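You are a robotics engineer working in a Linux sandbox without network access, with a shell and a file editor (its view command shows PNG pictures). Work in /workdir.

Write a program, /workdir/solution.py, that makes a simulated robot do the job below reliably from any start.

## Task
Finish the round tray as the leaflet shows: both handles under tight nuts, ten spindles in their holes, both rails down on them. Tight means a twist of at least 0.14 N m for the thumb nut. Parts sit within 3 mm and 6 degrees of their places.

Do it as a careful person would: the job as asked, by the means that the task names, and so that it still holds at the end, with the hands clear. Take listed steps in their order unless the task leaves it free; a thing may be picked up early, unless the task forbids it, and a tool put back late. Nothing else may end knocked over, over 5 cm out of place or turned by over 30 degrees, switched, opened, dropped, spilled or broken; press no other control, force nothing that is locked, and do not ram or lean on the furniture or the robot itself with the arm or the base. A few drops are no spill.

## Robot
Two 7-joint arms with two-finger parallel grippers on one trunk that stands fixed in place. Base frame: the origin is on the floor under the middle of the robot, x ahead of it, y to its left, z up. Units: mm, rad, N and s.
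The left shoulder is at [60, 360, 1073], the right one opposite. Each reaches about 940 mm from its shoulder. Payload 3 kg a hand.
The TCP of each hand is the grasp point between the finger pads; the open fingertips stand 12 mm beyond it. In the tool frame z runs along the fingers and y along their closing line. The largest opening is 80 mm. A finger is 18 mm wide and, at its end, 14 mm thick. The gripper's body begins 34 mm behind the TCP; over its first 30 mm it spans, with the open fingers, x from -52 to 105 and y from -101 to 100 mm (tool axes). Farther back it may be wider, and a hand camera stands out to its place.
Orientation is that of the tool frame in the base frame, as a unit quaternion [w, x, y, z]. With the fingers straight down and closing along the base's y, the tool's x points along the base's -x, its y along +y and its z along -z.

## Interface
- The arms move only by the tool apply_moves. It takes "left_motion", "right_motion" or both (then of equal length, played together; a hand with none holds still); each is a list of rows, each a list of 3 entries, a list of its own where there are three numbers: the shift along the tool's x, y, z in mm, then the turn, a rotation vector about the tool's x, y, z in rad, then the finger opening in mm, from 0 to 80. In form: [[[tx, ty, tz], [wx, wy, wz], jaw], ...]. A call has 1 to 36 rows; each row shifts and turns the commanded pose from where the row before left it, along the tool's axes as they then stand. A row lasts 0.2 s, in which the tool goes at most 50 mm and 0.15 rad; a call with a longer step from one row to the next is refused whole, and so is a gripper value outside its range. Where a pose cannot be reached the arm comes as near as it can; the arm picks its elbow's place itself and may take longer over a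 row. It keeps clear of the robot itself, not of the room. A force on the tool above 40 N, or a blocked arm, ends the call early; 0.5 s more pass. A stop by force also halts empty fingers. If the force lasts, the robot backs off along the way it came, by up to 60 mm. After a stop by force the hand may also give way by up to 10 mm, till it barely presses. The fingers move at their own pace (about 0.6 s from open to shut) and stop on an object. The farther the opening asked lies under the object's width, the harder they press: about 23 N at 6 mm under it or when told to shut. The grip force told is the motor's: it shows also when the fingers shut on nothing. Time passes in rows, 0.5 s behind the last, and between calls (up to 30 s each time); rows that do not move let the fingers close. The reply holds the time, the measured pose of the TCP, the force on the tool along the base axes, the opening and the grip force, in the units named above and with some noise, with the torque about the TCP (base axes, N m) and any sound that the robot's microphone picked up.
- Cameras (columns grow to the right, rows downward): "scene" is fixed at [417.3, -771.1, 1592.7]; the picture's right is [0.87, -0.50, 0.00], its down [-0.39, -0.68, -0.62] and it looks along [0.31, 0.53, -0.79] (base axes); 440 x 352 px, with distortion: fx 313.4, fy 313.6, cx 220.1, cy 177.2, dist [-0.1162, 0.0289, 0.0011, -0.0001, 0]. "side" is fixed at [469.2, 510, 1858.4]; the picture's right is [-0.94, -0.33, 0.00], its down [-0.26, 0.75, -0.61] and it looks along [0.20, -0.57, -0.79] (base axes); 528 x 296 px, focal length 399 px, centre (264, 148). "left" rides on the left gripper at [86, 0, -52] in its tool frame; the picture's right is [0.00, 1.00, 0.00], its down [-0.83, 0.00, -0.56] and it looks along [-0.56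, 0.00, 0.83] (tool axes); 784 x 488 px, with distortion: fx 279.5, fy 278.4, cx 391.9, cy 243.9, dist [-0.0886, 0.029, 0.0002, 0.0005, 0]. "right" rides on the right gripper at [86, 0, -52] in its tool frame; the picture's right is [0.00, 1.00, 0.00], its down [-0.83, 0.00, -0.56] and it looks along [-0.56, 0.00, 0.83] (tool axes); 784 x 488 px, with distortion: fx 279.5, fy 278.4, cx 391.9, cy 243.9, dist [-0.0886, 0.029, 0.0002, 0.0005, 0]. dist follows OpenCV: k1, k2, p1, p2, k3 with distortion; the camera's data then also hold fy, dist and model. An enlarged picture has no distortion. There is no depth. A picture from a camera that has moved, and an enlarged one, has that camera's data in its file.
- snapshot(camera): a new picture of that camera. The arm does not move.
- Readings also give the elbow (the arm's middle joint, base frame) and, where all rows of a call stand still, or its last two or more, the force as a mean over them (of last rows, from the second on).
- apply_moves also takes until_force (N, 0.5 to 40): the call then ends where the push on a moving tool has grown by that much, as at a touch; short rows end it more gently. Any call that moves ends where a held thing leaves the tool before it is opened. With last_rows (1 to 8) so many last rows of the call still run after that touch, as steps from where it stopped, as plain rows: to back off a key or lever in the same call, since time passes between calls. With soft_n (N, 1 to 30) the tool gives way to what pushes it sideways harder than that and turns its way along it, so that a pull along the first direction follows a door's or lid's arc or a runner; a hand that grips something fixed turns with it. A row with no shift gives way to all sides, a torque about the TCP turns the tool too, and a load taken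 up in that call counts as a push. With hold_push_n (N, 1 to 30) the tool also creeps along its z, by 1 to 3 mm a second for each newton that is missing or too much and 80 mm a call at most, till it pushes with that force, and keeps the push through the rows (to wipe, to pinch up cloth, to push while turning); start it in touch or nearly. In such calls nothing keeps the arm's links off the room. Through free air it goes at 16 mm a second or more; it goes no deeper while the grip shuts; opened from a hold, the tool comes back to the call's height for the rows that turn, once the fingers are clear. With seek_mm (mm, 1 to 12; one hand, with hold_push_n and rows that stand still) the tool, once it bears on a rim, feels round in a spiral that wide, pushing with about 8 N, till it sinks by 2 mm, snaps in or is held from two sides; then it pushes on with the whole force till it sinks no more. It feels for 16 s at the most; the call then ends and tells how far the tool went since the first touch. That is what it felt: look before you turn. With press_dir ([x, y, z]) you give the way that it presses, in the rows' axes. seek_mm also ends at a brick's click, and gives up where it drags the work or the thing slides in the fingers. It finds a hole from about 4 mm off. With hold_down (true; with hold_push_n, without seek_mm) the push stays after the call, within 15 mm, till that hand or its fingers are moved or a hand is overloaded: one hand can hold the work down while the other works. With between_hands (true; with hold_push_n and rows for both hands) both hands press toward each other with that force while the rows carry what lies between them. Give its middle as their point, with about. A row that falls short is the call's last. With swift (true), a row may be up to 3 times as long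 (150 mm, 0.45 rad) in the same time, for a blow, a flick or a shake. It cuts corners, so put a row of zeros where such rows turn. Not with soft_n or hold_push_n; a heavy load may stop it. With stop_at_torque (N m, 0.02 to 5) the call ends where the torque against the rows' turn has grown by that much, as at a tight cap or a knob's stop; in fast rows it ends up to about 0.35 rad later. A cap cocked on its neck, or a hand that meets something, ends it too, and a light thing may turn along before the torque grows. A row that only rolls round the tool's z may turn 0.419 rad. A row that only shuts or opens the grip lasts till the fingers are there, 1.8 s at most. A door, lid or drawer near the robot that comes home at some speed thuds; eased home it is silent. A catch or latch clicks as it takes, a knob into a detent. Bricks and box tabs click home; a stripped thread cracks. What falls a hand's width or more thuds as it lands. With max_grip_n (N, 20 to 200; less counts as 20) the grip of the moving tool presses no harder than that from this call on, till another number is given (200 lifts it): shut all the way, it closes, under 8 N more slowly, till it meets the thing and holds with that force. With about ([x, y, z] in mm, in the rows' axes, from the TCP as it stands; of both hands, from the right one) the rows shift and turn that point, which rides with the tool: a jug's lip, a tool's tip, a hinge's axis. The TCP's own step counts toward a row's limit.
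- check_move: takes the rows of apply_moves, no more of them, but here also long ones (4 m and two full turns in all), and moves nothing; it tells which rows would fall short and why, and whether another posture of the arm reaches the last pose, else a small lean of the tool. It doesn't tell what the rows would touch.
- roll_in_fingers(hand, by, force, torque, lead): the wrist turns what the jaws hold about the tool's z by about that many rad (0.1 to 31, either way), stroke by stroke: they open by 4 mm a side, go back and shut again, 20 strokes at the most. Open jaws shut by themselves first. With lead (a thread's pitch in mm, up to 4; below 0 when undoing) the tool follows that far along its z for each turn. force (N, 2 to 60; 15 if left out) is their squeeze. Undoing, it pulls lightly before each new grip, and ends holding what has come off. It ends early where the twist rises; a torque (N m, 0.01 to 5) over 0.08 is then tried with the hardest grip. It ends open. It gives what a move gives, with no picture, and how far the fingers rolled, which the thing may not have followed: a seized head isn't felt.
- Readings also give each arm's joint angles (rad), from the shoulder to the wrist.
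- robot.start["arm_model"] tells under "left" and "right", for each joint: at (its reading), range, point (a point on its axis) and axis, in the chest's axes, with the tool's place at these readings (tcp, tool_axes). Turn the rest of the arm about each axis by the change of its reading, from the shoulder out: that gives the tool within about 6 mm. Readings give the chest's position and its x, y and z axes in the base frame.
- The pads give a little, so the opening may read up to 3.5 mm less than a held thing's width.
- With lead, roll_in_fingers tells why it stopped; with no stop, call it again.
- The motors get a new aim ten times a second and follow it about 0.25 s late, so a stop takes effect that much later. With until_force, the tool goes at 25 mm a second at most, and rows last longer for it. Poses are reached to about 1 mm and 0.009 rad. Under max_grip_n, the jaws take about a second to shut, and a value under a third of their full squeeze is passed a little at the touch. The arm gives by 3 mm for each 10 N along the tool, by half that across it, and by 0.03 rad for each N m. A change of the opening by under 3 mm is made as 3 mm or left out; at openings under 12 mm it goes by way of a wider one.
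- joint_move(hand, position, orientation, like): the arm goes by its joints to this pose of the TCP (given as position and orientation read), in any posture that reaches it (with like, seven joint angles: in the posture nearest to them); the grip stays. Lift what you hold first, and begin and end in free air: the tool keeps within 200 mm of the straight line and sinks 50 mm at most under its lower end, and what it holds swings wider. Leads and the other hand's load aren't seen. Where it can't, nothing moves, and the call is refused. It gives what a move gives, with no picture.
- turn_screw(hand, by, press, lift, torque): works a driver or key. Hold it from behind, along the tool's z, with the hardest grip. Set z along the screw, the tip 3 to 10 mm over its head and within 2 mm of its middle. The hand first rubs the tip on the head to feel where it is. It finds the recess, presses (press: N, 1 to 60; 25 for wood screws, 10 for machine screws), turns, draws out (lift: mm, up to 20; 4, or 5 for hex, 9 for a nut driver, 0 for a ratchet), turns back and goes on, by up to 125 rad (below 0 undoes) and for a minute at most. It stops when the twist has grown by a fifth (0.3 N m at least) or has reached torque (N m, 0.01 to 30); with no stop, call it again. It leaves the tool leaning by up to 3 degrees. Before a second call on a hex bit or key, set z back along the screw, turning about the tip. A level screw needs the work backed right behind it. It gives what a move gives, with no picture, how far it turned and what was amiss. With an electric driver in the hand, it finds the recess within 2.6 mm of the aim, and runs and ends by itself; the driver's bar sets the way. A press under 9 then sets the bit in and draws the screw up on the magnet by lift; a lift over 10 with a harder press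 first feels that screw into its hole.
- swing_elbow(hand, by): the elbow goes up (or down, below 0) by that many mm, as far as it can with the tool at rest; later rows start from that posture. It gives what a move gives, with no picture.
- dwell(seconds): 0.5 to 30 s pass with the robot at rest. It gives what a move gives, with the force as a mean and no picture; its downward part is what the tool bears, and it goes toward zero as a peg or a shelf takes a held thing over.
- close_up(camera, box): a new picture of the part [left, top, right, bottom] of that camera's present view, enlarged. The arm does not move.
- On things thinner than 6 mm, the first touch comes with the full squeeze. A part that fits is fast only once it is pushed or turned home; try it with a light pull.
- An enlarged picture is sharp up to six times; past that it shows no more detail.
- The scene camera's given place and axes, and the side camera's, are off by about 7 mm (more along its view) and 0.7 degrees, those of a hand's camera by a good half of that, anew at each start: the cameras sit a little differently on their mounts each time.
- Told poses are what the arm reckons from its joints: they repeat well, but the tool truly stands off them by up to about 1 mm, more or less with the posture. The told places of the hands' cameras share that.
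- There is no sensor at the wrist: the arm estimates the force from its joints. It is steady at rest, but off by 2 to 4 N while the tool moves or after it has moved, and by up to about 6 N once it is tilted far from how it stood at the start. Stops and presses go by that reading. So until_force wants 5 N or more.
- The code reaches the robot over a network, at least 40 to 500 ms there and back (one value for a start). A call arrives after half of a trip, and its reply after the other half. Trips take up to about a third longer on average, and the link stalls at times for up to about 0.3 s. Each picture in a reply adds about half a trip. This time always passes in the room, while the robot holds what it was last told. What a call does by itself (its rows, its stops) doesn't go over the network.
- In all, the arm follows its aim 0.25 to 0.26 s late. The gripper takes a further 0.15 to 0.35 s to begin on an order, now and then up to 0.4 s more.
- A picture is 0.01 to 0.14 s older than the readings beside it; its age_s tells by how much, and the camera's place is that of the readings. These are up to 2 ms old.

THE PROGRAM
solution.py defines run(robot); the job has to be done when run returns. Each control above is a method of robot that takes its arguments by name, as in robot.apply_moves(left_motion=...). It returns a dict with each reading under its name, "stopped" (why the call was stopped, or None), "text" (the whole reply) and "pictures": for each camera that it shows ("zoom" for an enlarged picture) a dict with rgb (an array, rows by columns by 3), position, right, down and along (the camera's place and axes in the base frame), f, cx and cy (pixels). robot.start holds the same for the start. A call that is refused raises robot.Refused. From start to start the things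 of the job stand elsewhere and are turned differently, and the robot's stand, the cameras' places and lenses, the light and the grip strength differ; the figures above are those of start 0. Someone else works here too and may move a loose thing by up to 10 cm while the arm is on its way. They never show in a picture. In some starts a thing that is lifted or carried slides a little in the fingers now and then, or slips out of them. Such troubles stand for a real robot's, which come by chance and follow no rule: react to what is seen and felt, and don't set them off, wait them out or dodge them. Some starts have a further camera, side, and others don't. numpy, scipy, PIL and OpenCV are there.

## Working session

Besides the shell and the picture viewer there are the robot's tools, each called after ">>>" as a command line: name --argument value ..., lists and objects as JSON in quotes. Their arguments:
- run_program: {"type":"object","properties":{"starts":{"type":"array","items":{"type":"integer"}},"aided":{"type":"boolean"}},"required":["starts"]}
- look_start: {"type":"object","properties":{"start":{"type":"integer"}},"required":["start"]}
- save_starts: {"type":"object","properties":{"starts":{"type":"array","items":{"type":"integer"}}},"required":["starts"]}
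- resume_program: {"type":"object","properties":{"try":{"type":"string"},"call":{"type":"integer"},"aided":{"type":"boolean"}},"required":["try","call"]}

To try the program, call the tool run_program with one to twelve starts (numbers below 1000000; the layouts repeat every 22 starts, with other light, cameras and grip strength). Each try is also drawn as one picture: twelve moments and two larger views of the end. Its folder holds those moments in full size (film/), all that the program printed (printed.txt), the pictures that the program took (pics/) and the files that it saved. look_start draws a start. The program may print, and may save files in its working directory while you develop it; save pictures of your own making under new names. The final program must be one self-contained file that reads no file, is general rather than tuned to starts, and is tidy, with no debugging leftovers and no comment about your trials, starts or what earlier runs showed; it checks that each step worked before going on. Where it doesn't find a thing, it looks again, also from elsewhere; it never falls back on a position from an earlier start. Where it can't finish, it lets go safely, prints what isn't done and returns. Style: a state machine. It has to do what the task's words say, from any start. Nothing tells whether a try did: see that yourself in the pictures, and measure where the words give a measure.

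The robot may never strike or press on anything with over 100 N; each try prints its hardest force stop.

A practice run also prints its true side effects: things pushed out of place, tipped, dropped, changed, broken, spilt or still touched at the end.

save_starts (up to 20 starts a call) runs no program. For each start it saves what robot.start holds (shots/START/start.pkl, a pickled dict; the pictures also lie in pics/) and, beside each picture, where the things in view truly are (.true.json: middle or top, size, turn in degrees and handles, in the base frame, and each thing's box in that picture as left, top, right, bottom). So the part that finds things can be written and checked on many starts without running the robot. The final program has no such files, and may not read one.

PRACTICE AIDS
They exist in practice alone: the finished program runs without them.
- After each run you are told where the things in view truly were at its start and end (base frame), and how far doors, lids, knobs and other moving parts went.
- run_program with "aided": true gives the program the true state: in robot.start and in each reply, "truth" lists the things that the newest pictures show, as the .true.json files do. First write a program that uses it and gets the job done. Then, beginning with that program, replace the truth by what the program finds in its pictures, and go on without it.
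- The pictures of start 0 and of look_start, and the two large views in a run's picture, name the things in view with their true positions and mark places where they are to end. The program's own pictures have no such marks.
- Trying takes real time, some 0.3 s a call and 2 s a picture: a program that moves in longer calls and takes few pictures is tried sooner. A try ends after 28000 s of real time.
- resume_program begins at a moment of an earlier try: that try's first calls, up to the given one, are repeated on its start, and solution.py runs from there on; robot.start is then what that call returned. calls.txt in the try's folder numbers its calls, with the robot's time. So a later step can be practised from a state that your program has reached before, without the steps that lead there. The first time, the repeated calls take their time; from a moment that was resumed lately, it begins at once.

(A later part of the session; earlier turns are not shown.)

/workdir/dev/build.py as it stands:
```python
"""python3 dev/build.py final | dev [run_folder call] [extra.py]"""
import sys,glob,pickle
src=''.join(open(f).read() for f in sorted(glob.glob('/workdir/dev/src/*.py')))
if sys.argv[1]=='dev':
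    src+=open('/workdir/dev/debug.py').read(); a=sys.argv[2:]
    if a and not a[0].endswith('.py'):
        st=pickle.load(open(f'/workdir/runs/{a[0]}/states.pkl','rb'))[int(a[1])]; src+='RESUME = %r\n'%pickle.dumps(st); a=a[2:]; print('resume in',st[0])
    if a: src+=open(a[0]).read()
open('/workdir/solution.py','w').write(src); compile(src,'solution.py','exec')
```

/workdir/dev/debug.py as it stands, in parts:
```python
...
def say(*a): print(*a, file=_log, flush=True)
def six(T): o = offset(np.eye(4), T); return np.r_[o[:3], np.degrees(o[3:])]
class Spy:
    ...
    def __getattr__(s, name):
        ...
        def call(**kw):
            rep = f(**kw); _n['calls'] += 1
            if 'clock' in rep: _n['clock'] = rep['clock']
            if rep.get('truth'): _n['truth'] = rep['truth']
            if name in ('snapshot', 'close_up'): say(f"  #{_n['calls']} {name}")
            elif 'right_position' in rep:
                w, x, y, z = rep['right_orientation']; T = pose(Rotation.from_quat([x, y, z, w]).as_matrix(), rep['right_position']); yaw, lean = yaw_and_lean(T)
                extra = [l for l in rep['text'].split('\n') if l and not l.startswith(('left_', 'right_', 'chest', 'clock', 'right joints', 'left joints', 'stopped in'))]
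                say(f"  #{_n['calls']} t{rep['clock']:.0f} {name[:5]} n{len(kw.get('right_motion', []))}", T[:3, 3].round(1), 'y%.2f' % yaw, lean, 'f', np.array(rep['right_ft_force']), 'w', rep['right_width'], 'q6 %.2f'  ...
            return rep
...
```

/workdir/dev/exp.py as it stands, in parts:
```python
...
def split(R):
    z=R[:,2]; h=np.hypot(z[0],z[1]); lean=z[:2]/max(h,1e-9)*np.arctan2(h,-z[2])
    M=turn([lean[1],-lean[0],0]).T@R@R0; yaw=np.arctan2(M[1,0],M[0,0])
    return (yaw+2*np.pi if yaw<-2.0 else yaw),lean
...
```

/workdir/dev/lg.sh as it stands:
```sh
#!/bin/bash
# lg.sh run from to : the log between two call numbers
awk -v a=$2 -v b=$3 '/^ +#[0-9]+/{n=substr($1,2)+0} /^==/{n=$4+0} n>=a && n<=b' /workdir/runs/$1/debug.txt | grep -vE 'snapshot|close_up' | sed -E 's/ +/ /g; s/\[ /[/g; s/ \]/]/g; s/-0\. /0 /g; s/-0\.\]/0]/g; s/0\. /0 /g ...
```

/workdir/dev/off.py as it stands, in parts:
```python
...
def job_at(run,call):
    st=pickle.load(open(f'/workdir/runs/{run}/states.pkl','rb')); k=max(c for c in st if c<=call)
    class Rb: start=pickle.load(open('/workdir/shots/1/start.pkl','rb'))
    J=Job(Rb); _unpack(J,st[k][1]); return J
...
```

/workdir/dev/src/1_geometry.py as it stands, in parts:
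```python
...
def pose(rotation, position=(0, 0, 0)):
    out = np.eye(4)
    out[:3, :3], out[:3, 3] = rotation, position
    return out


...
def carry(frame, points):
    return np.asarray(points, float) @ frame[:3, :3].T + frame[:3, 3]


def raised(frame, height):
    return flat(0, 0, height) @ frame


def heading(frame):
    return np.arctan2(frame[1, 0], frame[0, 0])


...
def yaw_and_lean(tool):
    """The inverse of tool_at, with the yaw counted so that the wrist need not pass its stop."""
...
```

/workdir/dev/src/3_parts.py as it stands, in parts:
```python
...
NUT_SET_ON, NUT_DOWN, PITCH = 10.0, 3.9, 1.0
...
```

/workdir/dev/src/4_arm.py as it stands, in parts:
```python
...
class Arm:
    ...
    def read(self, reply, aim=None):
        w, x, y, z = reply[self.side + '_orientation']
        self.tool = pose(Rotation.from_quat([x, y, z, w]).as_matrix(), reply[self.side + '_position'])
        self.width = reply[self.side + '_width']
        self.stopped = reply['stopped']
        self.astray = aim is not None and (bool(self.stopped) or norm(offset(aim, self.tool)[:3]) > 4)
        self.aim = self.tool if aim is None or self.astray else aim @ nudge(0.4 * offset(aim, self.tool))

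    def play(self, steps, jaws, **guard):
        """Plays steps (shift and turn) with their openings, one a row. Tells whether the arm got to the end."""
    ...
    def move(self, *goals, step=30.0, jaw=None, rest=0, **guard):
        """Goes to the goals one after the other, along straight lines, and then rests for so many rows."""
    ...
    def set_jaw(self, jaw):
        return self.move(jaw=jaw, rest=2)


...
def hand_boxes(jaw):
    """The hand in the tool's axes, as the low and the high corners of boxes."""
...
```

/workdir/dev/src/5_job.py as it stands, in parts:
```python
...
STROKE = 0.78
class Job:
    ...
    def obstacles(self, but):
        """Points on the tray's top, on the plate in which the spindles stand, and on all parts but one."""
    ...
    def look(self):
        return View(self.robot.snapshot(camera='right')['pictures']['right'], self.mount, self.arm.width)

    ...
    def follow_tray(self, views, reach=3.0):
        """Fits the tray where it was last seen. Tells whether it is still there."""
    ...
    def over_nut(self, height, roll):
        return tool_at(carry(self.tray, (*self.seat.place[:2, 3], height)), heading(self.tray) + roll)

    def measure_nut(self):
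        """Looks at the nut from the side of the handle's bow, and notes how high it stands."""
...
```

```bash
cd /workdir && python3 - <<'EOF'
p='dev/debug.py'; s=open(p).read()
s=s.replace("'w', rep['right_width'], 'q6 %.2f' % rep['right_joint angles'][5],","'w', rep['right_width'], 'tz %.2f' % rep['right_ft_torque'][2],")
open(p,'w').write(s)
EOF
cat > /tmp/x1.py <<'EOF'
def HOOK(job, state):
    arm=job.arm; arm.jaw=27; R=job.robot
    def tray():
        v=job.look(); ok=job.follow_tray([v],4.0); say('   TRAY',ok,six(job.tray))
    z=np.zeros(6)
    for k in range(7):
        arm.move(job.over_nut(21.5,STROKE),jaw=27)
        arm.play([z,z,z],[0]*3)
        arm.play([np.array([0,0,0,0,0,STROKE/5])]*10,[0]*10,stop_at_torque=0.12)
        stop=arm.stopped
        arm.play([z]*3,[0]*3)
        tray()
        if stop:
            for j in range(6):
                if yaw_and_lean(arm.tool)[0]-heading(job.tray)<-0.7: break
                arm.play([np.array([0,0,0,0,0,0.05]),z,z],[0]*3); tray()
        arm.play([z]*2,[27]*2)
    arm.move(job.over_nut(21.5,0.7),jaw=27)
    arm.read(R.roll_in_fingers(hand='right', by=1.2, lead=PITCH, torque=0.16)); tray()
    arm.set_jaw(31); arm.move(raised(arm.aim,22),step=6); job.measure_nut()
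    return None
EOF
python3 dev/build.py dev 025_start0 127 /tmp/x1.py; dev/lg.sh 025_start2 35 48 200; dev/lg.sh 025_start0 382 398 200; dev/lg.sh 025_start0 490 499 200
```

```text
resume in TIGHTEN
 fit tray v4 r3.0 1.00 [751.9 -269.3 759.5] d [-0.6 0.3 -0.3 0 0 0.1]
 marks 1.00
 loose n(651,74,729) n(649,24,730) n(647,-26,730) n(653,124,729) s(758,45,758) s(706,112,758) s(813,42,758) s(810,-23,758) s(816,107,758) s(755,-21,758) s(871,105,758) s(761,109,758) s(865,-25,758) s(
== CHOOSE call 35 t75 cpu22 
== PICK call 35 t75 cpu22 left handle try0
 #36 t89 n25 [718.6 -661.8 865.9] y-0.01 [0 0] f [-0.5 1.5 1.] w 30.2 
 fit handle v1 r4.0 0.92 [718.4 -662.1 729.4] d [-0.1 0.2 0 0 0 0]
 #38 t93 n17 [718.3 -662.3 793.6] y-0.01 [0 0.01] f [-0.2 0.9 1.] w 30.2 
 fit handle v1 r4.0 0.17 [718.6 -659.9 729.4] d [0.2 2.2 0 0 0 1.3]
 fit handle v1 r2.0 0.17 [717.8 -659.9 729.4] d [-0.6 2.2 0 0 0 1.3]
 fit handle v1 r7.0 0.23 [718.2 -657. 729.4] d [-0.2 5.1 0 0 0 0]
== SEARCH call 39 t93 cpu22 left handle try1
 #40 t95 n5 [718.2 -661.9 866.8] y-0.01 [0 0.01] f [-1.9 1.7 1.3] w 30.2 
 #41 t99 n19 [718.3 -661.7 949.] y-2.00 [0 0] f [-1.4 0.3 0.2] w 79.8 
 #43 t103 n16 [718.9 -661.9 949.4] y-0.43 [0 0] f [-0.6 0.7 -0.6] w 79.8 
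 #45 t107 n16 [718.3 -662.6 950] y1.14 [0 0] f [-1. 1.1 1.1] w 79.8 
 #47 t111 n16 [718.4 -662. 949.5] y2.71 [0 0] f [0.1 0.3 1.7] w 79.8 
 fit tray v4 r3.0 1.00 [751.8 -269.1 759.3] d [-0.1 0.2 -0.4 0 0 0]
 marks 1.00
 loose n(651,74,729) n(649,24,730) n(647,-26,730) n(653,124,729) s(758,45,758) s(706,112,758) s(813,42,758) s(810,-23,758) s(816,107,758) s(755,-21,758) s(871,105,758) s(761,109,758) s(865,-25,758) s(
== CHOOSE call 48 t111 cpu30 left handle try1
== PICK call 48 t111 cpu30 left handle try1
 fit nut v2 r4.0 0.96 [597. -357.6 763.5] d [-0.3 0.4 -0.2 0 0 0]
== CHOOSE call 382 t1064 cpu39 near right nut try3
== PICK call 382 t1064 cpu41 far right nut try0
 #383 t1068 n3 [597.4 -357.3 866.5] y0.62 [0 0] f [0.3 -2.7 0.6] w 31.0 
 #384 t1072 n15 [658.1 -32.3 866.8] y0.53 [0 0] f [-0.1 -1.4 2.4] w 31.0 
 fit nut v1 r4.0 0.91 [657.9 -32.6 728.6] d [0.2 -0.2 0 0 0 -0.1]
 #386 t1077 n21 [658.3 -32.5 775.7] y0.53 [0 0] f [0.9 -1.2 2.6] w 31.0 
 fit nut v1 r4.0 0.88 [657.9 -32.6 728.5] d [0.1 0.1 -0.1 0 0 -0.3]
 #388 t1079 n3 [658.2 -32.5 766.] y0.52 [0 0] f [1.4 -0.6 2.1] w 31.0 
 #389 t1081 n8 [658.7 -29.6 752.4] y0.52 [0.02 -0.02] f [0.2 -2. 1.] w 31.0 STOP row 7 : the force on the tool changed by as much as was asked; the commanded pose now lies on the row's line, as far al
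== SEARCH call 389 t1081 cpu41 far right nut try1
 #390 t1083 n7 [658.8 -30.9 867.2] y0.53 [0.02 -0.02] f [0.2 -1.7 0.6] w 31.0 
 #391 t1087 n16 [658.1 -33.3 949.7] y-1.07 [0 0] f [1.1 -2.3 1.2] w 79.9 
 #393 t1092 n16 [658.4 -32.7 950.1] y0.50 [0 0] f [0.6 -1. 1.5] w 79.9 
 #395 t1096 n16 [658.6 -32.9 949.7] y2.07 [0 0] f [0 -0.6 1.9] w 79.9 
 #397 t1101 n16 [658.2 -33. 949.7] y3.65 [0 0] f [0.9 -1.2 1.4] w 79.9 
 fit tray v4 r3.0 1.00 [674. -246. 758.9] d [0.4 0.5 -0.2 0 0 -0.1]
 marks 0.78
 loose s(872,113,758) r(763,-526,728) r(759,-474,728) n(658,-32,729) s(766,-20,758) s(764,45,758) s(820,47,758) s(708,109,758) s(763,111,758) s(818,112,758) s(875,48,758) s(876,-17,758) s(821,-18,758)
== CHOOSE call 398 t1101 cpu44 far right nut try1
== PICK call 398 t1101 cpu45 far right nut try1
 #490 t1376 n2 [709.9 -379.3 781.1] y0.54 [0 0] f [-0.3 -1.9 1.2] w 26.6 
 #491 t1392 roll_ n0 [709.5 -380.4 780.9] y-0.64 [0 0] f [0.2 -1.3 1.9] w 31.0 ['fingers rolled: 1.204', 'strokes: 2']
 #492 t1393 n2 [709.5 -380.4 780.8] y-0.64 [0 0] f [0.1 -1.3 1.9] w 31.0 
 #493 t1395 n4 [709.8 -380.5 803.5] y-0.64 [0 0] f [-0.2 -1.4 1.3] w 31.0 
 #494 t1398 n13 [709.6 -379.6 821.6] y0.62 [0 0] f [-1.2 -1.8 0.9] w 31.0 
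 fit tray v1 r3.0 0.97 [671.6 -249.3 760.2] d [-0.2 0.7 1. 0 0 -0.8]
 marks 0.67
 fit nut v2 r4.0 0.93 [707.3 -379.6 764.1] d [-0.1 -0.1 0 0 0 0]
== CHOOSE call 496 t1398 cpu61 far right nut try6
== LEAVE call 496 t1398 cpu61 far right nut try6
 #497 t1401 n3 [709.3 -379.6 867.1] y0.62 [0 0] f [0.4 -1.9 1.7] w 31.0 
 #498 t1404 n12 [499.8 -360.2 1023.2] y-0.00 [-0.01 0] f [0.5 -1.4 2.4] w 31.0 
```

>>> resume_program --try "025_start0" --call 145

```text
start 0: the program ran to its end; ended at 517 s after 134 calls; force stops 0; side effects: none; picture: runs/026_start0/film.png
truly, at the start (base frame, mm): rose tray board middle [757.0, -256.0, 747.0], turned -87.0 degrees; spindle middle [872.0, 112.0, 758.0], turned -89.0 degrees; spindle middle [874.0, 47.0, 758.0], turned -89.0 degrees; spindle middle [875.0, -18.0, 758.0], turned -89.0 degrees; spindle middle [817.0, 111.0, 758.0], turned -89.0 degrees; spindle middle [819.0, 46.0, 758.0], turned -89.0 degrees; spindle middle [820.0, -19.0, 758.0], turned -89.0 degrees; spindle middle [762.0, 109.0, 758.0], turned -89.0 degrees; spindle middle [764.0, 44.0, 758.0], turned -89.0 degrees; spindle middle [765.0, -21.0, 758.0], turned -89.0 degrees; spindle middle [707.0, 108.0, 758.0], turned -89.0 degrees; curved rail middle [760.0, -493.0, 736.0], turned 4.0 degrees; bow handle middle [767.0, -600.0, 748.0], turned -86.0 degrees; curved rail middle [764.0, -545.0, 736.0], turned 4.0 degrees; bow handle middle [770.0, -645.0, 748.0], turned -86.0 degrees; thumb nut middle [654.0, 117.0, 739.0], turned 1.0 degrees
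truly, at the end (base frame, mm): rose tray board middle [684.0, -254.0, 747.0], turned -90.0 degrees; spindle middle [872.0, 112.0, 758.0], turned -89.0 degrees; spindle middle [874.0, 47.0, 758.0], turned -89.0 degrees; spindle middle [875.0, -18.0, 758.0], turned -89.0 degrees; spindle middle [817.0, 111.0, 758.0], turned -89.0 degrees; spindle middle [819.0, 46.0, 758.0], turned -89.0 degrees; spindle middle [820.0, -19.0, 758.0], turned -89.0 degrees; spindle middle [762.0, 109.0, 758.0], turned -89.0 degrees; spindle middle [764.0, 44.0, 758.0], turned -89.0 degrees; spindle middle [765.0, -21.0, 758.0], turned -89.0 degrees; spindle middle [707.0, 108.0, 758.0], turned -89.0 degrees; curved rail middle [760.0, -493.0, 736.0], turned 4.0 degrees; bow handle middle [683.0, -376.0, 779.0], turned -89.0 degrees; curved rail middle [764.0, -545.0, 736.0], turned 4.0 degrees; bow handle middle [685.0, -133.0, 779.0], turned 90.0 degrees; thumb nut middle [627.0, -132.0, 773.0], turned 177.0 degrees
```

```bash
cd /workdir && grep -vE 'snapshot|close_up|marks|fit tray' runs/026_start0/debug.txt | sed -E 's/ +/ /g; s/apply //; s/stopped in row/row/; s/\(right hand\)//; s/\[-?0\.[0-9]* +-?0\.[0-9]* *\] f/f/' | cut -c1-150 | head -130
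```

```text
 #128 t349 n1 [ 628.5 -132.6 780.7] y0.76 f [-0.2 -0.1 1.5] w 26.8 tz 0.01 
 #129 t350 n3 [ 628.4 -132.4 780.6] y0.77 f [ 0.3 -0.3 1.8] w 19.1 tz 0.00 
 #130 t352 n10 [ 628.5 -132.5 780.6] y0.22 f [0.6 0. 1.5] w 19.1 tz 0.01 STOP row 5 : the torque grew by the amount asked; the commanded pose is now t
 #131 t354 n3 [ 628.5 -132.5 780.6] y0.22 f [ 0.7 -0.4 1.2] w 19.1 tz 0.00 
 TRAY False [ 685.32 -255.07 759.41 -0. -0. -0.69]
 #133 t356 n3 [ 628.5 -132.5 780.5] y0.18 f [-0.4 -0.7 1.4] w 19.1 tz -0.02 
 TRAY False [ 685.32 -255.07 759.41 -0. -0. -0.69]
 #135 t358 n3 [ 628.5 -132.5 780.5] y0.12 f [ 0.5 -0.5 1.9] w 19.1 tz -0.02 
 TRAY False [ 685.32 -255.07 759.41 -0. -0. -0.69]
 #137 t360 n3 [ 628.5 -132.5 780.5] y0.07 f [-0.4 -1.3 0.5] w 19.1 tz -0.02 
 TRAY False [ 685.32 -255.07 759.41 -0. -0. -0.69]
 #139 t362 n3 [ 628.5 -132.5 780.5] y0.02 f [ 0.5 -2. 0.4] w 19.1 tz 0.00 
 TRAY True [ 684.77 -254.71 759.76 -0. -0. -0.7 ]
 #141 t364 n3 [ 628.5 -132.5 780.5] y-0.03 f [-0.1 0.3 0.9] w 19.1 tz -0.01 
 TRAY True [ 685.2 -254.6 759.65 -0. -0. -0.67]
 #143 t366 n3 [ 628.5 -132.5 780.5] y-0.08 f [-0.7 -1.6 0.5] w 19.1 tz -0.03 
 TRAY True [ 684.95 -254.53 759.88 0. -0. -0.69]
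 #145 t368 n2 [ 628.5 -132.5 780.5] y-0.08 f [-0.7 -1.6 0.6] w 27.0 tz -0.01 
 #146 t370 n7 [ 628.3 -131.8 780.9] y0.77 f [ 0.4 -0.3 0.9] w 27.0 tz -0.11 
 #147 t372 n3 [ 628.4 -132. 780.8] y0.77 f [ 0.6 -0.5 1.4] w 19.3 tz -0.10 
 #148 t373 n10 [ 628.4 -132. 780.8] y0.54 f [ 0.3 -0.3 0.7] w 19.3 tz -0.02 STOP row 3 : the torque grew by the amount asked; the commanded pose is no
 #149 t375 n3 [ 628.4 -132. 780.8] y0.54 f [ 0. -0.3 0.4] w 19.3 tz -0.03 
 TRAY True [ 684.77 -254.7 759.83 -0. -0. -0.43]
 #151 t376 n3 [ 628.4 -132.1 780.8] y0.49 f [-0.5 -0.6 0.7] w 19.3 tz -0.02 
 TRAY True [ 684.76 -254.77 759.96 -0. -0. -0.44]
 #153 t378 n3 [ 628.4 -132.1 780.8] y0.44 f [ 0.4 -0.8 1.7] w 19.3 tz -0.04 
 TRAY True [ 684.9 -254.99 759.84 -0. -0. -0.45]
 #155 t380 n3 [ 628.5 -132.1 780.8] y0.39 f [-0.1 -1.1 1. ] w 19.3 tz -0.03 
 TRAY True [ 684.85 -254.86 759.93 -0. -0. -0.44]
 #157 t383 n3 [ 628.5 -132.1 780.8] y0.34 f [-0.4 -0.4 1.2] w 19.3 tz 0.01 
 TRAY True [ 684.8 -254.52 759.98 -0. -0. -0.46]
 #159 t385 n3 [ 628.5 -132.1 780.8] y0.29 f [ 0.5 -0.4 1.1] w 19.3 tz 0.00 
 TRAY False [ 684.8 -254.52 759.98 -0. -0. -0.46]
 #161 t387 n3 [ 628.5 -132.2 780.8] y0.24 f [ 0.4 -0.6 1.5] w 19.3 tz 0.01 
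 TRAY False [ 684.8 -254.52 759.98 -0. -0. -0.46]
 #163 t388 n2 [ 628.5 -132.2 780.8] y0.24 f [ 0.6 -1. 1.6] w 27.2 tz 0.03 
 #164 t390 n5 [ 627.6 -132. 781.4] y0.77 [ 0. -0.] f [ 0.5 -0.8 1.4] w 27.2 tz -0.04 
 #165 t392 n3 [ 627.7 -132.4 781.4] y0.77 [ 0. -0.] f [ 0.7 -1.8 2.4] w 18.7 tz -0.06 
 #166 t394 n10 [ 627.6 -132.3 781.4] y0.49 f [ 1.5 -0.9 2.9] w 18.7 tz -0.02 STOP row 4 : the torque grew by the amount asked; the commanded pose is n
 #167 t395 n3 [ 627.7 -132.3 781.4] y0.49 f [ 1.2 -1. 2.7] w 18.7 tz -0.01 
 TRAY True [ 684.68 -254.39 760.06 -0. -0. -0.37]
 #169 t397 n3 [ 627.7 -132.3 781.4] y0.44 f [ 1. -0.3 0.7] w 18.7 tz -0.07 
 TRAY True [ 684.25 -254.41 759.76 -0. -0. -0.38]
 #171 t399 n3 [ 627.7 -132.3 781.4] y0.39 f [ 1.1 -1.5 0.4] w 18.7 tz -0.14 
 TRAY True [ 684.51 -254.44 760.01 -0. -0. -0.4 ]
 #173 t401 n3 [ 627.6 -132.3 781.4] y0.34 f [ 0.4 -0.6 1.3] w 18.7 tz -0.04 
 TRAY True [ 684.67 -254.38 759.9 -0. -0. -0.52]
 #175 t403 n3 [ 627.6 -132.3 781.4] y0.29 f [-0.3 -0.6 0.6] w 18.7 tz -0.13 
 TRAY False [ 684.67 -254.38 759.9 -0. -0. -0.52]
 #177 t405 n3 [ 627.6 -132.2 781.4] y0.24 f [-0.2 -0.2 2.4] w 18.7 tz -0.04 
 TRAY False [ 684.67 -254.38 759.9 -0. -0. -0.52]
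 #179 t407 n3 [ 627.6 -132.2 781.3] y0.19 f [-0.1 -0.6 1.7] w 18.7 tz -0.03 
 TRAY False [ 684.67 -254.38 759.9 -0. -0. -0.52]
 #181 t409 n2 [ 627.7 -132.2 781.4] y0.19 f [ 0. -0.6 1.7] w 26.6 tz -0.05 
 #182 t411 n5 [ 627.2 -131. 781.3] y0.77 f [-0.9 -1.1 0.6] w 26.6 tz -0.01 
 #183 t413 n3 [ 627.3 -131.5 781.2] y0.76 [ 0. -0.] f [ 0.8 -2.3 0.6] w 19.3 tz 0.00 
 #184 t415 n10 [ 627.4 -131.8 781.2] y-0.42 [ 0. -0.] f [ 0.9 -0.3 3.3] w 19.3 tz 0.05 STOP row 9 : the torque grew by the amount asked; the commanded
 #185 t417 n3 [ 627.4 -131.8 781.2] y-0.42 [ 0. -0.] f [ 1.1 -0.2 2.6] w 19.3 tz 0.05 
 TRAY False [ 684.67 -254.38 759.9 -0. -0. -0.52]
 #187 t419 n3 [ 627.4 -131.8 781.2] y-0.47 [ 0.01 -0. ] f [-0.9 -1.2 0.8] w 19.3 tz 0.03 
 TRAY False [ 684.67 -254.38 759.9 -0. -0. -0.52]
 #189 t421 n3 [ 627.4 -131.8 781.2] y-0.52 [ 0. -0.] f [ 0.9 -0.7 2.8] w 19.3 tz 0.01 
 TRAY False [ 684.67 -254.38 759.9 -0. -0. -0.52]
 #191 t423 n3 [ 627.4 -131.8 781.2] y-0.57 [ 0. -0.] f [ 0.5 -1.6 0.4] w 19.3 tz 0.02 
 TRAY True [ 684.53 -253.92 759.14 0. -0. -0.35]
 #193 t425 n3 [ 627.4 -131.8 781.2] y-0.61 [ 0.01 -0. ] f [ 1.4 -0.5 1.3] w 19.3 tz -0.05 
 TRAY True [ 684.39 -253.82 759.22 -0. -0. -0.32]
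 #195 t427 n3 [ 627.4 -131.8 781.2] y-0.67 [ 0.01 -0. ] f [0.4 0.1 1.7] w 19.3 tz -0.04 
 TRAY True [ 684.4 -253.65 758.99 -0. -0. -0.28]
 #197 t429 n3 [ 627.4 -131.8 781.2] y-0.71 [ 0.01 -0. ] f [-0.6 -0.4 1. ] w 19.3 tz -0.09 
 TRAY True [ 684.41 -254. 759.1 -0. -0. -0.26]
 #199 t431 n2 [ 627.4 -131.9 781.2] y-0.71 [ 0.01 -0. ] f [-0.6 -0.3 1. ] w 27.2 tz -0.08 
 #200 t434 n12 [ 627. -131.7 780.9] y0.78 f [ 0. -1.3 2.2] w 27.2 tz -0.07 
 #201 t436 n3 [ 627.1 -131.8 780.9] y0.78 f [ 0. -1.3 2.3] w 19.3 tz -0.05 
 #202 t438 n10 [ 627.1 -131.7 780.9] y0.17 f [-0.1 -0.3 1.3] w 19.3 tz 0.00 STOP row 5 : the torque grew by the amount asked; the commanded pose is no
 #203 t439 n3 [ 627.1 -131.7 780.9] y0.18 f [-0.1 -0.6 1.5] w 19.3 tz 0.02 
 TRAY False [ 684.41 -254. 759.1 -0. -0. -0.26]
 #205 t441 n3 [ 627.1 -131.7 780.9] y0.13 f [-0.9 -0.8 1.8] w 19.3 tz 0.00 
 TRAY False [ 684.41 -254. 759.1 -0. -0. -0.26]
 #207 t443 n3 [ 627.1 -131.7 780.9] y0.08 f [ 0.2 -0.9 1.7] w 19.3 tz -0.10 
 TRAY False [ 684.41 -254. 759.1 -0. -0. -0.26]
 #209 t445 n3 [ 627.1 -131.7 780.9] y0.02 f [ 0.2 -1.6 1.2] w 19.3 tz -0.02 
 TRAY True [ 684.03 -253.6 759.88 -0. -0. -0.46]
 #211 t447 n3 [ 627.1 -131.7 780.9] y-0.02 f [ 0.5 -0.6 2.7] w 19.3 tz 0.02 
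 TRAY False [ 684.03 -253.6 759.88 -0. -0. -0.46]
 #213 t449 n3 [ 627.1 -131.7 780.9] y-0.08 f [-0.2 -0.4 1. ] w 19.3 tz 0.02 
 TRAY True [ 684.4 -253.43 759.77 -0. -0. -0.46]
 #215 t451 n3 [ 627.1 -131.7 780.8] y-0.12 f [ 0.9 -1.2 1. ] w 19.3 tz 0.03 
 TRAY True [ 684.19 -253.63 759.95 -0. -0. -0.5 ]
 #217 t453 n2 [ 627.1 -131.7 780.9] y-0.12 f [ 0.9 -1. 1. ] w 27.4 tz 0.06 
 #218 t456 n7 [ 627.6 -131.5 781.5] y0.77 [ 0. -0.] f [ 0.8 -1.3 1. ] w 27.4 tz 0.02 
 #219 t457 n3 [ 627.5 -131.3 781.5] y0.77 [ 0. -0.] f [ 0.8 -1.1 1.2] w 19.1 tz 0.02 
 #220 t460 n10 [ 626.9 -131.7 781.5] y-0.11 f [-1.1 -2.6 1.9] w 19.1 tz -0.01 STOP row 7 : the torque grew by the amount asked; the commanded pose is 
 #221 t461 n3 [ 627. -131.7 781.5] y-0.11 f [-0.5 -0.5 0.4] w 19.1 tz -0.07 
 TRAY True [ 684.2 -253.26 759.72 0. -0. -0.5 ]
 #223 t463 n3 [ 627. -131.7 781.5] y-0.16 f [ 0.2 -1. 1.1] w 18.9 tz 0.06 
 TRAY True [ 684.28 -253.41 759.7 0. -0. -0.54]
 #225 t465 n3 [ 627. -131.7 781.5] y-0.21 f [ 0.8 -0.2 1.1] w 18.9 tz 0.07 
 TRAY True [ 683.9 -253.32 759.82 0. -0. -0.55]
 #227 t467 n3 [ 627. -131.6 781.6] y-0.26 f [ 0.9 -1.4 1.9] w 18.5 tz 0.03 
 TRAY False [ 683.9 -253.32 759.82 0. -0. -0.55]
 #229 t469 n3 [ 627. -131.6 781.6] y-0.31 f [ 0.4 -0.5 1.5] w 18.5 tz 0.04 
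 TRAY False [ 683.9 -253.32 759.82 0. -0. -0.55]
 #231 t471 n3 [ 627. -131.6 781.6] y-0.36 f [ 0.8 -0.7 0.5] w 18.5 tz 0.07 
 TRAY False [ 683.9 -253.32 759.82 0. -0. -0.55]
 #233 t473 n3 [ 627. -131.6 781.6] y-0.41 f [ 0.5 -1.6 1.2] w 18.5 tz 0.12 
 TRAY False [ 683.9 -253.32 759.82 0. -0. -0.55]
 #235 t475 n2 [ 627. -131.6 781.6] y-0.41 f [ 0.2 -1.6 1.1] w 26.6 tz 0.02 
 #236 t478 n10 [ 627.8 -130.7 781.3] y0.77 f [-1.1 -0.5 1.7] w 26.6 tz -0.03 
 #237 t480 n3 [ 627.7 -131.2 781. ] y0.77 f [-1.3 -0.5 1.6] w 19.3 tz 0.01 
 #238 t481 n10 [ 628. -131.2 781. ] y0.49 f [-0.6 0.5 2.1] w 18.7 tz -0.13 STOP row 3 : the torque grew by the amount asked; the commanded pose is now
 #239 t482 n3 [ 628. -131.2 781. ] y0.49 f [-0.9 -0.5 2.5] w 18.7 tz -0.04 
 TRAY True [ 684.09 -254.01 759.88 -0. -0. -0.31]
 #241 t484 n3 [ 628.1 -131.2 781. ] y0.45 f [-0.2 -0.9 2. ] w 18.7 tz 0.16 
 TRAY True [ 684.13 -253.8 759.79 -0. -0. -0.31]
 #243 t486 n3 [ 628. -131.4 781.2] y0.40 f [-0.3 0.2 1.8] w 18.7 tz 0.10 
 TRAY True [ 684.12 -253.67 759.78 0. -0. -0.29]
 #245 t488 n3 [ 628. -131.4 781.2] y0.35 f [ 1.3 -1.7 1.3] w 18.7 tz 0.21 
 TRAY True [ 684.11 -253.8 759.63 0. -0. -0.29]
 #247 t490 n3 [ 628.1 -131.4 781.2] y0.30 f [-0.2 0.1 1.4] w 18.7 tz 0.22 
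 TRAY False [ 684.11 -253.8 759.63 0. -0. -0.29]
 #249 t492 n3 [ 628.1 -131.4 781.2] y0.25 f [-0.4 -0.7 1.6] w 18.9 tz 0.06 
 TRAY False [ 684.11 -253.8 759.63 0. -0. -0.29]
 #251 t494 n3 [ 628.1 -131.5 781.2] y0.20 f [ 0.6 -0.7 1.3] w 19.1 tz 0.06 
 TRAY False [ 684.11 -253.8 759.63 0. -0. -0.29]
 #253 t496 n2 [ 628.2 -131.5 781.2] y0.19 f [0. 0.3 1.9] w 27.0 tz 0.00 
 #254 t498 n4 [ 626.8 -131.5 781.2] y0.70 f [-0.8 -1.5 2.3] w 27.0 tz -0.07 
 #255 t511 roll_ n0 [ 626.7 -131.8 781.2] y0.34 f [-0.1 -0.3 1.6] w 31.0 tz -0.09 STOP the twist at the wrist rose to the torque asked for ['fingers r
 TRAY False [ 684.11 -253.8 759.63 0. -0. -0.29]
 #257 t512 n2 [ 626.7 -131.8 781.2] y0.34 f [-0.1 -0.3 1.6] w 31.0 tz -0.08 
```

```bash
cd /workdir && grep -ihE "sound|crack|thud|click" runs/025_start*/debug.txt runs/026*/debug.txt | cut -c1-200 | head -5; cat > /tmp/x1.py <<'EOF'
def HOOK(job, state):
    arm=job.arm; arm.jaw=27; R=job.robot._r
    def nut():
        t=R.snapshot(camera='right')['truth']; t=t if isinstance(t,list) else t.get('things',t)
        n=[x for x in t if 'nut' in str(x)]
        return n
    def ang():
        n=nut(); return [ {k:v for k,v in x.items() if 'turn' in k or k=='middle'} for x in n] if n and isinstance(n[0],dict) else n
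    z=np.zeros(6); job.robot=arm.robot=R
    def row(rep): return 'y%.2f tz %.2f w %.1f g %.1f'%(yaw_and_lean(arm.tool)[0],rep['right_ft_torque'][2],rep['right_width'],rep['right_grip_force'])
    def go(w,jaw,**g):
        rows=[[[0,0,0],[0,0,x],jaw] for x in w]; rep=R.apply_moves(right_motion=rows,**g); arm.read(rep); arm.jaw=jaw; return rep
    say(str(nut())[:600])
    for k in range(2):
        arm.move(job.over_nut(21.5,STROKE),jaw=27); go([0,0],0); rep=go([.39]*4+[0,0,0],0); say('fast',row(rep),ang()); go([0,0],27)
    for k in range(3):
        arm.move(job.over_nut(21.5,STROKE),jaw=27); rep=go([0,0,0],0); say('grip',row(rep),ang())
        for j in range(10):
            rep=go([.13,0,0,0],0); say('   ',row(rep),ang())
        go([0,0],27)
    for kw in (dict(torque=.16),dict(torque=.16,force=60),dict(torque=.25,force=60),dict(torque=.25)):
        arm.set_jaw(31); job.follow_tray([job.look()],4.0); arm.move(job.over_nut(21.5,0.7),jaw=27,rest=2)
        rep=R.roll_in_fingers(hand='right', by=0.8, lead=PITCH, **kw); arm.read(rep); say(kw,row(rep),rep['clock'],rep['text'].split('\n')[-3:],ang())
    arm.move(job.over_nut(21.5,0.7),jaw=27,rest=2); rep=go([0]*8,0,max_grip_n=60); say('max60',row(rep)); rep=go([.1,.1,.1,0,0,0],0); say(row(rep),ang()); go([0,0],27)
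    return None
EOF
python3 dev/build.py dev 025_start0 127 /tmp/x1.py; cat > /tmp/t7.py <<'EOF'
exec(open('/workdir/dev/off.py').read())
run='025_start0'; J=job_at(run,383); t=J.part.pose@J.grip; print(six(t),six(J.tray))
ob=J.obstacles(J.part); P=carry(inv(t),ob); B=hand_boxes(31)
g=norm(np.maximum(np.maximum(B[:,0]-P[:,None],P[:,None]-B[:,1]),0),axis=2); i,j=np.unravel_index(g.argmin(),g.shape); print(g.min(),ob[i],P[i],j)
print([(s.name,s.filled) for s in J.seats[:6]])
EOF
python3 /tmp/t7.py; dev/lg.sh 025_start0 398 451 130 | grep -E "STOP|^=="
```

```text
resume in TIGHTEN
[657.71 -32.42 745.62 -46.61 173.86   0.  ] [ 673.63 -246.51  759.77    0.     -0.     -8.96]
3.041324281091761 [ 708.22 -123.4   793.07] [   1.76 -104.04  -47.45] 4
[('left handle', True), ('right handle', True), ('near left nut', np.True_), ('far left nut', np.True_), ('near right nut', True), ('far right nut', False)]
== CHOOSE call 398 t1101 cpu44 far right nut try1
== PICK call 398 t1101 cpu45 far right nut try1
 #404 t1120 n7 [657.7 -30 755.3] y0.53 [0.01 -0.01] f [-1.2 0.4 2.7] w 30.8 STOP row 5 : the force on the tool changed by as much 
== SEARCH call 404 t1120 cpu45 far right nut try2
== CHOOSE call 413 t1140 cpu48 far right nut try2
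== PICK call 413 t1140 cpu50 far right nut try2
 #419 t1160 n7 [659. -31.1 755.5] y0.52 [0.01 -0.01] f [-0.2 -1.2 2.3] w 30.6 STOP row 5 : the force on the tool changed by as muc
== SEARCH call 419 t1160 cpu50 far right nut try3
== CHOOSE call 428 t1179 cpu53 far right nut try3
== PICK call 428 t1179 cpu54 far right nut try3
== SEARCH call 434 t1199 cpu54 far right nut try4
== CHOOSE call 443 t1213 cpu57 far right nut try4
== PICK call 443 t1213 cpu58 far right nut try4
== PLACE call 451 t1237 cpu58 far right nut try5
```

>>> resume_program --try "025_start0" --call 145 --aided true

```text
start 0: the program ran to its end; ended at 512 s after 108 calls; force stops 0; side effects: none; picture: runs/027_start0/film.png
truly, at the start (base frame, mm): rose tray board middle [757.0, -256.0, 747.0], turned -87.0 degrees; spindle middle [872.0, 112.0, 758.0], turned -89.0 degrees; spindle middle [874.0, 47.0, 758.0], turned -89.0 degrees; spindle middle [875.0, -18.0, 758.0], turned -89.0 degrees; spindle middle [817.0, 111.0, 758.0], turned -89.0 degrees; spindle middle [819.0, 46.0, 758.0], turned -89.0 degrees; spindle middle [820.0, -19.0, 758.0], turned -89.0 degrees; spindle middle [762.0, 109.0, 758.0], turned -89.0 degrees; spindle middle [764.0, 44.0, 758.0], turned -89.0 degrees; spindle middle [765.0, -21.0, 758.0], turned -89.0 degrees; spindle middle [707.0, 108.0, 758.0], turned -89.0 degrees; curved rail middle [760.0, -493.0, 736.0], turned 4.0 degrees; bow handle middle [767.0, -600.0, 748.0], turned -86.0 degrees; curved rail middle [764.0, -545.0, 736.0], turned 4.0 degrees; bow handle middle [770.0, -645.0, 748.0], turned -86.0 degrees; thumb nut middle [654.0, 117.0, 739.0], turned 1.0 degrees
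truly, at the end (base frame, mm): rose tray board middle [685.0, -255.0, 747.0], turned -91.0 degrees; spindle middle [872.0, 112.0, 758.0], turned -89.0 degrees; spindle middle [874.0, 47.0, 758.0], turned -89.0 degrees; spindle middle [875.0, -18.0, 758.0], turned -89.0 degrees; spindle middle [817.0, 111.0, 758.0], turned -89.0 degrees; spindle middle [819.0, 46.0, 758.0], turned -89.0 degrees; spindle middle [820.0, -19.0, 758.0], turned -89.0 degrees; spindle middle [762.0, 109.0, 758.0], turned -89.0 degrees; spindle middle [764.0, 44.0, 758.0], turned -89.0 degrees; spindle middle [765.0, -21.0, 758.0], turned -89.0 degrees; spindle middle [707.0, 108.0, 758.0], turned -89.0 degrees; curved rail middle [760.0, -493.0, 736.0], turned 4.0 degrees; bow handle middle [683.0, -377.0, 779.0], turned -90.0 degrees; curved rail middle [764.0, -545.0, 736.0], turned 4.0 degrees; bow handle middle [687.0, -134.0, 779.0], turned 89.0 degrees; thumb nut middle [629.0, -133.0, 773.0], turned 175.0 degrees
```

```bash
cd /workdir; sed -E "s/'(middle|turn[a-z_]*)': //g" runs/027_start0/debug.txt | cut -c1-260
```

```text
[{'name': 'thumb nut', 'centre': [628.0, -132.0, 774.0], 'size': [20.0, 20.0, 21.0], 'yaw': 104.0, 'tilt': 0, 'foot_top_z': [764.0, 785.0]}]
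fast y-0.79 tz 0.08 w 19.1 g 22.8 [{}]
fast y-0.79 tz 0.05 w 18.9 g 23.1 [{}]
grip y0.77 tz 0.12 w 19.1 g 23.1 [{}]
    y0.63 tz 0.07 w 19.1 g 23.5 [{}]
    y0.51 tz -0.04 w 19.1 g 22.7 [{}]
    y0.38 tz -0.04 w 19.1 g 23.2 [{}]
    y0.25 tz 0.01 w 19.1 g 23.2 [{}]
    y0.12 tz 0.00 w 19.1 g 23.5 [{}]
    y-0.02 tz -0.04 w 19.1 g 23.8 [{}]
    y-0.15 tz 0.08 w 19.1 g 22.7 [{}]
    y-0.27 tz 0.06 w 19.1 g 22.9 [{}]
    y-0.40 tz -0.10 w 19.1 g 22.6 [{}]
    y-0.54 tz -0.04 w 19.1 g 23.1 [{}]
grip y0.77 tz 0.05 w 19.1 g 22.6 [{}]
    y0.65 tz -0.01 w 19.1 g 23.0 [{}]
    y0.51 tz 0.01 w 19.1 g 23.2 [{}]
    y0.39 tz 0.01 w 19.1 g 23.1 [{}]
    y0.26 tz 0.01 w 19.1 g 22.3 [{}]
    y0.12 tz 0.14 w 19.3 g 22.6 [{}]
    y-0.00 tz 0.06 w 19.3 g 23.1 [{}]
    y-0.13 tz -0.08 w 19.3 g 22.6 [{}]
    y-0.27 tz -0.09 w 19.1 g 23.0 [{}]
    y-0.39 tz -0.03 w 18.7 g 22.9 [{}]
    y-0.52 tz 0.04 w 18.9 g 22.7 [{}]
grip y0.77 tz 0.03 w 19.3 g 22.9 [{}]
    y0.64 tz -0.06 w 19.3 g 22.8 [{}]
    y0.51 tz -0.04 w 19.1 g 22.8 [{}]
    y0.38 tz -0.08 w 18.7 g 23.2 [{}]
    y0.26 tz -0.01 w 18.7 g 23.0 [{}]
    y0.12 tz -0.05 w 19.3 g 23.8 [{}]
    y-0.01 tz -0.03 w 19.3 g 23.7 [{}]
    y-0.14 tz 0.11 w 19.3 g 23.6 [{}]
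    y-0.27 tz -0.09 w 19.3 g 23.7 [{}]
    y-0.40 tz -0.03 w 18.9 g 23.1 [{}]
    y-0.52 tz 0.01 w 18.7 g 22.9 [{}]
     fit tray v1 r4.0 0.91 [ 684.8 -254.6  759.3] d [-0.5  0.4  0.1 -0.  -0.   0.1]
       marks 0.48
{'torque': 0.16} y-0.10 tz -0.07 w 31.3 g 0.0 458.1 ['chest axes: [[1.0, 0.0, 0.0], [0.0, 1.0, 0.0], [0.0, 0.0, 1.0]]', 'fingers rolled: 0.803', 'strokes: 1'] [{}]
     fit tray v1 r4.0 0.86 [ 684.9 -254.6  759.7] d [-0.4  0.5  0.5  0.  -0.  -0. ]
       marks 0.51
{'torque': 0.16, 'force': 60} y-0.10 tz -0.02 w 31.3 g 0.0 477.8 ['chest axes: [[1.0, 0.0, 0.0], [0.0, 1.0, 0.0], [0.0, 0.0, 1.0]]', 'fingers rolled: 0.803', 'strokes: 2'] [{}]
     fit tray v1 r4.0 0.85 [ 685.  -254.6  759.7] d [-0.3  0.5  0.6  0.  -0.  -0.1]
       marks 0.53
{'torque': 0.25, 'force': 60} y-0.11 tz 0.03 w 31.3 g 0.1 490.1 ['chest axes: [[1.0, 0.0, 0.0], [0.0, 1.0, 0.0], [0.0, 0.0, 1.0]]', 'fingers rolled: 0.803', 'strokes: 1'] [{}]
     fit tray v1 r4.0 0.84 [ 684.9 -254.3  759.8] d [-0.4  0.7  0.6  0.  -0.  -0.1]
       marks 0.54
{'torque': 0.25} y-0.11 tz -0.01 w 31.3 g 0.1 501.8 ['chest axes: [[1.0, 0.0, 0.0], [0.0, 1.0, 0.0], [0.0, 0.0, 1.0]]', 'fingers rolled: 0.803', 'strokes: 1'] [{}]
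max60 y0.69 tz 0.05 w 19.3 g 23.1
y0.39 tz -0.05 w 18.9 g 23.4 [{}]
```

```bash
cd /workdir && cat > /tmp/x1.py <<'EOF'
def HOOK(job, state):
    arm=job.arm; arm.jaw=27; R=job.robot._r
    def ang():
        t=R.snapshot(camera='right')['truth']
        return [(x['name'][:4],x['centre'],x['yaw']) for x in t if 'nut' in x['name'] or 'tray' in x['name']]
    z=np.zeros(6); job.robot=arm.robot=R
    def row(rep): return 'y%.2f tz %.2f w %.1f %s'%(yaw_and_lean(arm.tool)[0],rep['right_ft_torque'][2],rep['right_width'],(rep['stopped'] or '')[:90])
    def go(w,jaw,**g):
        rows=[[[0,0,0],[0,0,x],jaw] for x in w]; rep=R.apply_moves(right_motion=rows,**g); arm.read(rep); arm.jaw=jaw; return rep
    for th in (.1,.15,.2,.25):
        for k in range(2):
            arm.move(job.over_nut(21.5,STROKE),jaw=27); say('air',th,row(go([.05]*28,27,stop_at_torque=th)))
    say(ang())
    def roll(by,h=21.5,**kw):
        arm.move(job.over_nut(h,0.75),jaw=27,rest=2); t0=R.apply_moves(right_motion=[[[0,0,0],[0,0,0],27]])['clock']
        rep=R.roll_in_fingers(hand='right', by=by, lead=PITCH, **kw); arm.read(rep); say('roll',by,kw,row(rep),'%.0fs'%(rep['clock']-t0),rep['fingers rolled'] if 'fingers rolled' in rep else '',rep.get('strokes'),ang()); return rep['stopped']
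    for k in range(6):
        if roll(1.5,torque=.1): break
    for tq in (.14,.18,.22,.3): roll(0.8,torque=tq)
    for th in (.2,.25,.3,.4,.5):
        arm.move(job.over_nut(21.5,STROKE),jaw=27); go([0,0],0); say('grip',th,row(go([.05]*14,0,stop_at_torque=th)),ang()); go([0,0],27)
    for th in (.25,.3,.4):
        arm.move(job.over_nut(17.5,.5),jaw=27,rest=2); go([0,0],0); say('deep',th,row(go([.05]*14,0,stop_at_torque=th)),ang()); go([0,0],27)
    for k in range(3):
        arm.move(job.over_nut(21.5,.5),jaw=27,rest=2); go([0,0],0); say('fast',row(go([.39,.39],0)),ang()); go([0,0],27)
    return None
EOF
python3 dev/build.py dev 025_start0 127 /tmp/x1.py
```

```text
resume in TIGHTEN
```

>>> resume_program --try "025_start0" --call 145 --aided true

```text
start 0: the program ran to its end; ended at 619 s after 104 calls; force stops 0; side effects: none; picture: runs/028_start0/film.png
truly, at the start (base frame, mm): rose tray board middle [757.0, -256.0, 747.0], turned -87.0 degrees; spindle middle [872.0, 112.0, 758.0], turned -89.0 degrees; spindle middle [874.0, 47.0, 758.0], turned -89.0 degrees; spindle middle [875.0, -18.0, 758.0], turned -89.0 degrees; spindle middle [817.0, 111.0, 758.0], turned -89.0 degrees; spindle middle [819.0, 46.0, 758.0], turned -89.0 degrees; spindle middle [820.0, -19.0, 758.0], turned -89.0 degrees; spindle middle [762.0, 109.0, 758.0], turned -89.0 degrees; spindle middle [764.0, 44.0, 758.0], turned -89.0 degrees; spindle middle [765.0, -21.0, 758.0], turned -89.0 degrees; spindle middle [707.0, 108.0, 758.0], turned -89.0 degrees; curved rail middle [760.0, -493.0, 736.0], turned 4.0 degrees; bow handle middle [767.0, -600.0, 748.0], turned -86.0 degrees; curved rail middle [764.0, -545.0, 736.0], turned 4.0 degrees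; bow handle middle [770.0, -645.0, 748.0], turned -86.0 degrees; thumb nut middle [654.0, 117.0, 739.0], turned 1.0 degrees
truly, at the end (base frame, mm): rose tray board middle [686.0, -256.0, 747.0], turned -91.0 degrees; spindle middle [872.0, 112.0, 758.0], turned -89.0 degrees; spindle middle [874.0, 47.0, 758.0], turned -89.0 degrees; spindle middle [875.0, -18.0, 758.0], turned -89.0 degrees; spindle middle [817.0, 111.0, 758.0], turned -89.0 degrees; spindle middle [819.0, 46.0, 758.0], turned -89.0 degrees; spindle middle [820.0, -19.0, 758.0], turned -89.0 degrees; spindle middle [762.0, 109.0, 758.0], turned -89.0 degrees; spindle middle [764.0, 44.0, 758.0], turned -89.0 degrees; spindle middle [765.0, -21.0, 758.0], turned -89.0 degrees; spindle middle [707.0, 108.0, 758.0], turned -89.0 degrees; curved rail middle [760.0, -493.0, 736.0], turned 4.0 degrees; bow handle middle [683.0, -377.0, 779.0], turned -90.0 degrees; curved rail middle [764.0, -545.0, 736.0], turned 4.0 degrees; bow handle middle [688.0, -134.0, 779.0], turned 89.0 degrees; thumb nut middle [630.0, -132.0, 773.0], turned 170.0 degrees
```

```bash
cd /workdir; cat runs/028_start0/debug.txt | cut -c1-260
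```

```text
air 0.1 y0.24 tz 0.11 w 26.8 stopped in row 11 (right hand): the torque grew by the amount asked; the commanded pose is
air 0.1 y-0.63 tz -0.08 w 26.8 
air 0.15 y-0.63 tz -0.03 w 26.8 
air 0.15 y-0.63 tz 0.06 w 26.8 
air 0.2 y-0.63 tz -0.06 w 26.8 
air 0.2 y-0.64 tz -0.08 w 26.8 
air 0.25 y-0.62 tz -0.01 w 26.8 
air 0.25 y-0.63 tz 0.09 w 26.8 
[('rose', [685.0, -255.0, 747.0], -90.0), ('thum', [628.0, -132.0, 774.0], 104.0)]
roll 1.5 {'torque': 0.1} y-0.77 tz -0.03 w 31.1  8s 1.501 2 [('rose', [685.0, -255.0, 747.0], -91.0), ('thum', [628.0, -133.0, 774.0], 18.0)]
roll 1.5 {'torque': 0.1} y-0.76 tz -0.03 w 31.0  7s 1.501 2 [('rose', [685.0, -255.0, 747.0], -91.0), ('thum', [628.0, -133.0, 774.0], -68.0)]
roll 1.5 {'torque': 0.1} y-0.76 tz -0.10 w 31.0  8s 1.501 2 [('rose', [685.0, -255.0, 747.0], -91.0), ('thum', [628.0, -133.0, 774.0], -154.0)]
roll 1.5 {'torque': 0.1} y0.33 tz -0.02 w 30.1 the twist at the wrist rose to the torque asked for 12s 0.367 2 [('rose', [685.0, -255.0, 747.0], -90.0), ('thum', [628.0, -133.0, 773.0], -177.0)]
roll 0.8 {'torque': 0.14} y0.48 tz -0.06 w 31.0 the twist at the wrist rose to the torque asked for 12s 0.279 2 [('rose', [685.0, -255.0, 747.0], -90.0), ('thum', [628.0, -133.0, 773.0], -178.0)]
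roll 0.8 {'torque': 0.18} y-0.06 tz 0.01 w 31.3  7s 0.803 1 [('rose', [685.0, -255.0, 747.0], -91.0), ('thum', [628.0, -133.0, 773.0], 179.0)]
roll 0.8 {'torque': 0.22} y-0.07 tz -0.02 w 31.3  7s 0.803 1 [('rose', [685.0, -255.0, 747.0], -91.0), ('thum', [628.0, -133.0, 773.0], 179.0)]
roll 0.8 {'torque': 0.3} y-0.06 tz 0.02 w 31.3  7s 0.803 1 [('rose', [685.0, -255.0, 747.0], -91.0), ('thum', [628.0, -133.0, 773.0], 179.0)]
grip 0.2 y0.36 tz -0.10 w 18.5 stopped in row 9 (right hand): the torque grew by the amount asked; the commanded pose is  [('rose', [685.0, -255.0, 747.0], -91.0), ('thum', [628.0, -133.0, 773.0], 178.0)]
grip 0.25 y0.07 tz 0.10 w 19.3  [('rose', [685.0, -255.0, 747.0], -91.0), ('thum', [628.0, -133.0, 773.0], 177.0)]
grip 0.3 y0.17 tz -0.07 w 18.9 stopped in row 13 (right hand): the torque grew by the amount asked; the commanded pose is [('rose', [685.0, -255.0, 747.0], -90.0), ('thum', [628.0, -132.0, 773.0], 175.0)]
grip 0.4 y0.07 tz 0.13 w 19.3  [('rose', [685.0, -255.0, 747.0], -90.0), ('thum', [628.0, -133.0, 773.0], 175.0)]
grip 0.5 y0.07 tz 0.12 w 19.3  [('rose', [685.0, -255.0, 747.0], -91.0), ('thum', [628.0, -133.0, 773.0], 175.0)]
deep 0.25 y0.35 tz 0.06 w 18.7 stopped in row 4 (right hand): the torque grew by the amount asked; the commanded pose is  [('rose', [685.0, -255.0, 747.0], -91.0), ('thum', [628.0, -132.0, 773.0], 175.0)]
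deep 0.3 y-0.21 tz 0.01 w 19.1  [('rose', [685.0, -255.0, 747.0], -91.0), ('thum', [628.0, -132.0, 773.0], 174.0)]
deep 0.4 y-0.21 tz 0.06 w 19.1  [('rose', [685.0, -255.0, 747.0], -91.0), ('thum', [628.0, -133.0, 773.0], 174.0)]
fast y-0.29 tz -0.12 w 19.3  [('rose', [685.0, -255.0, 747.0], -91.0), ('thum', [629.0, -133.0, 773.0], 174.0)]
fast y-0.30 tz 0.12 w 19.3  [('rose', [685.0, -256.0, 747.0], -91.0), ('thum', [629.0, -133.0, 773.0], 174.0)]
fast y-0.29 tz 0.00 w 19.3  [('rose', [686.0, -255.0, 747.0], -91.0), ('thum', [630.0, -132.0, 773.0], 170.0)]
```

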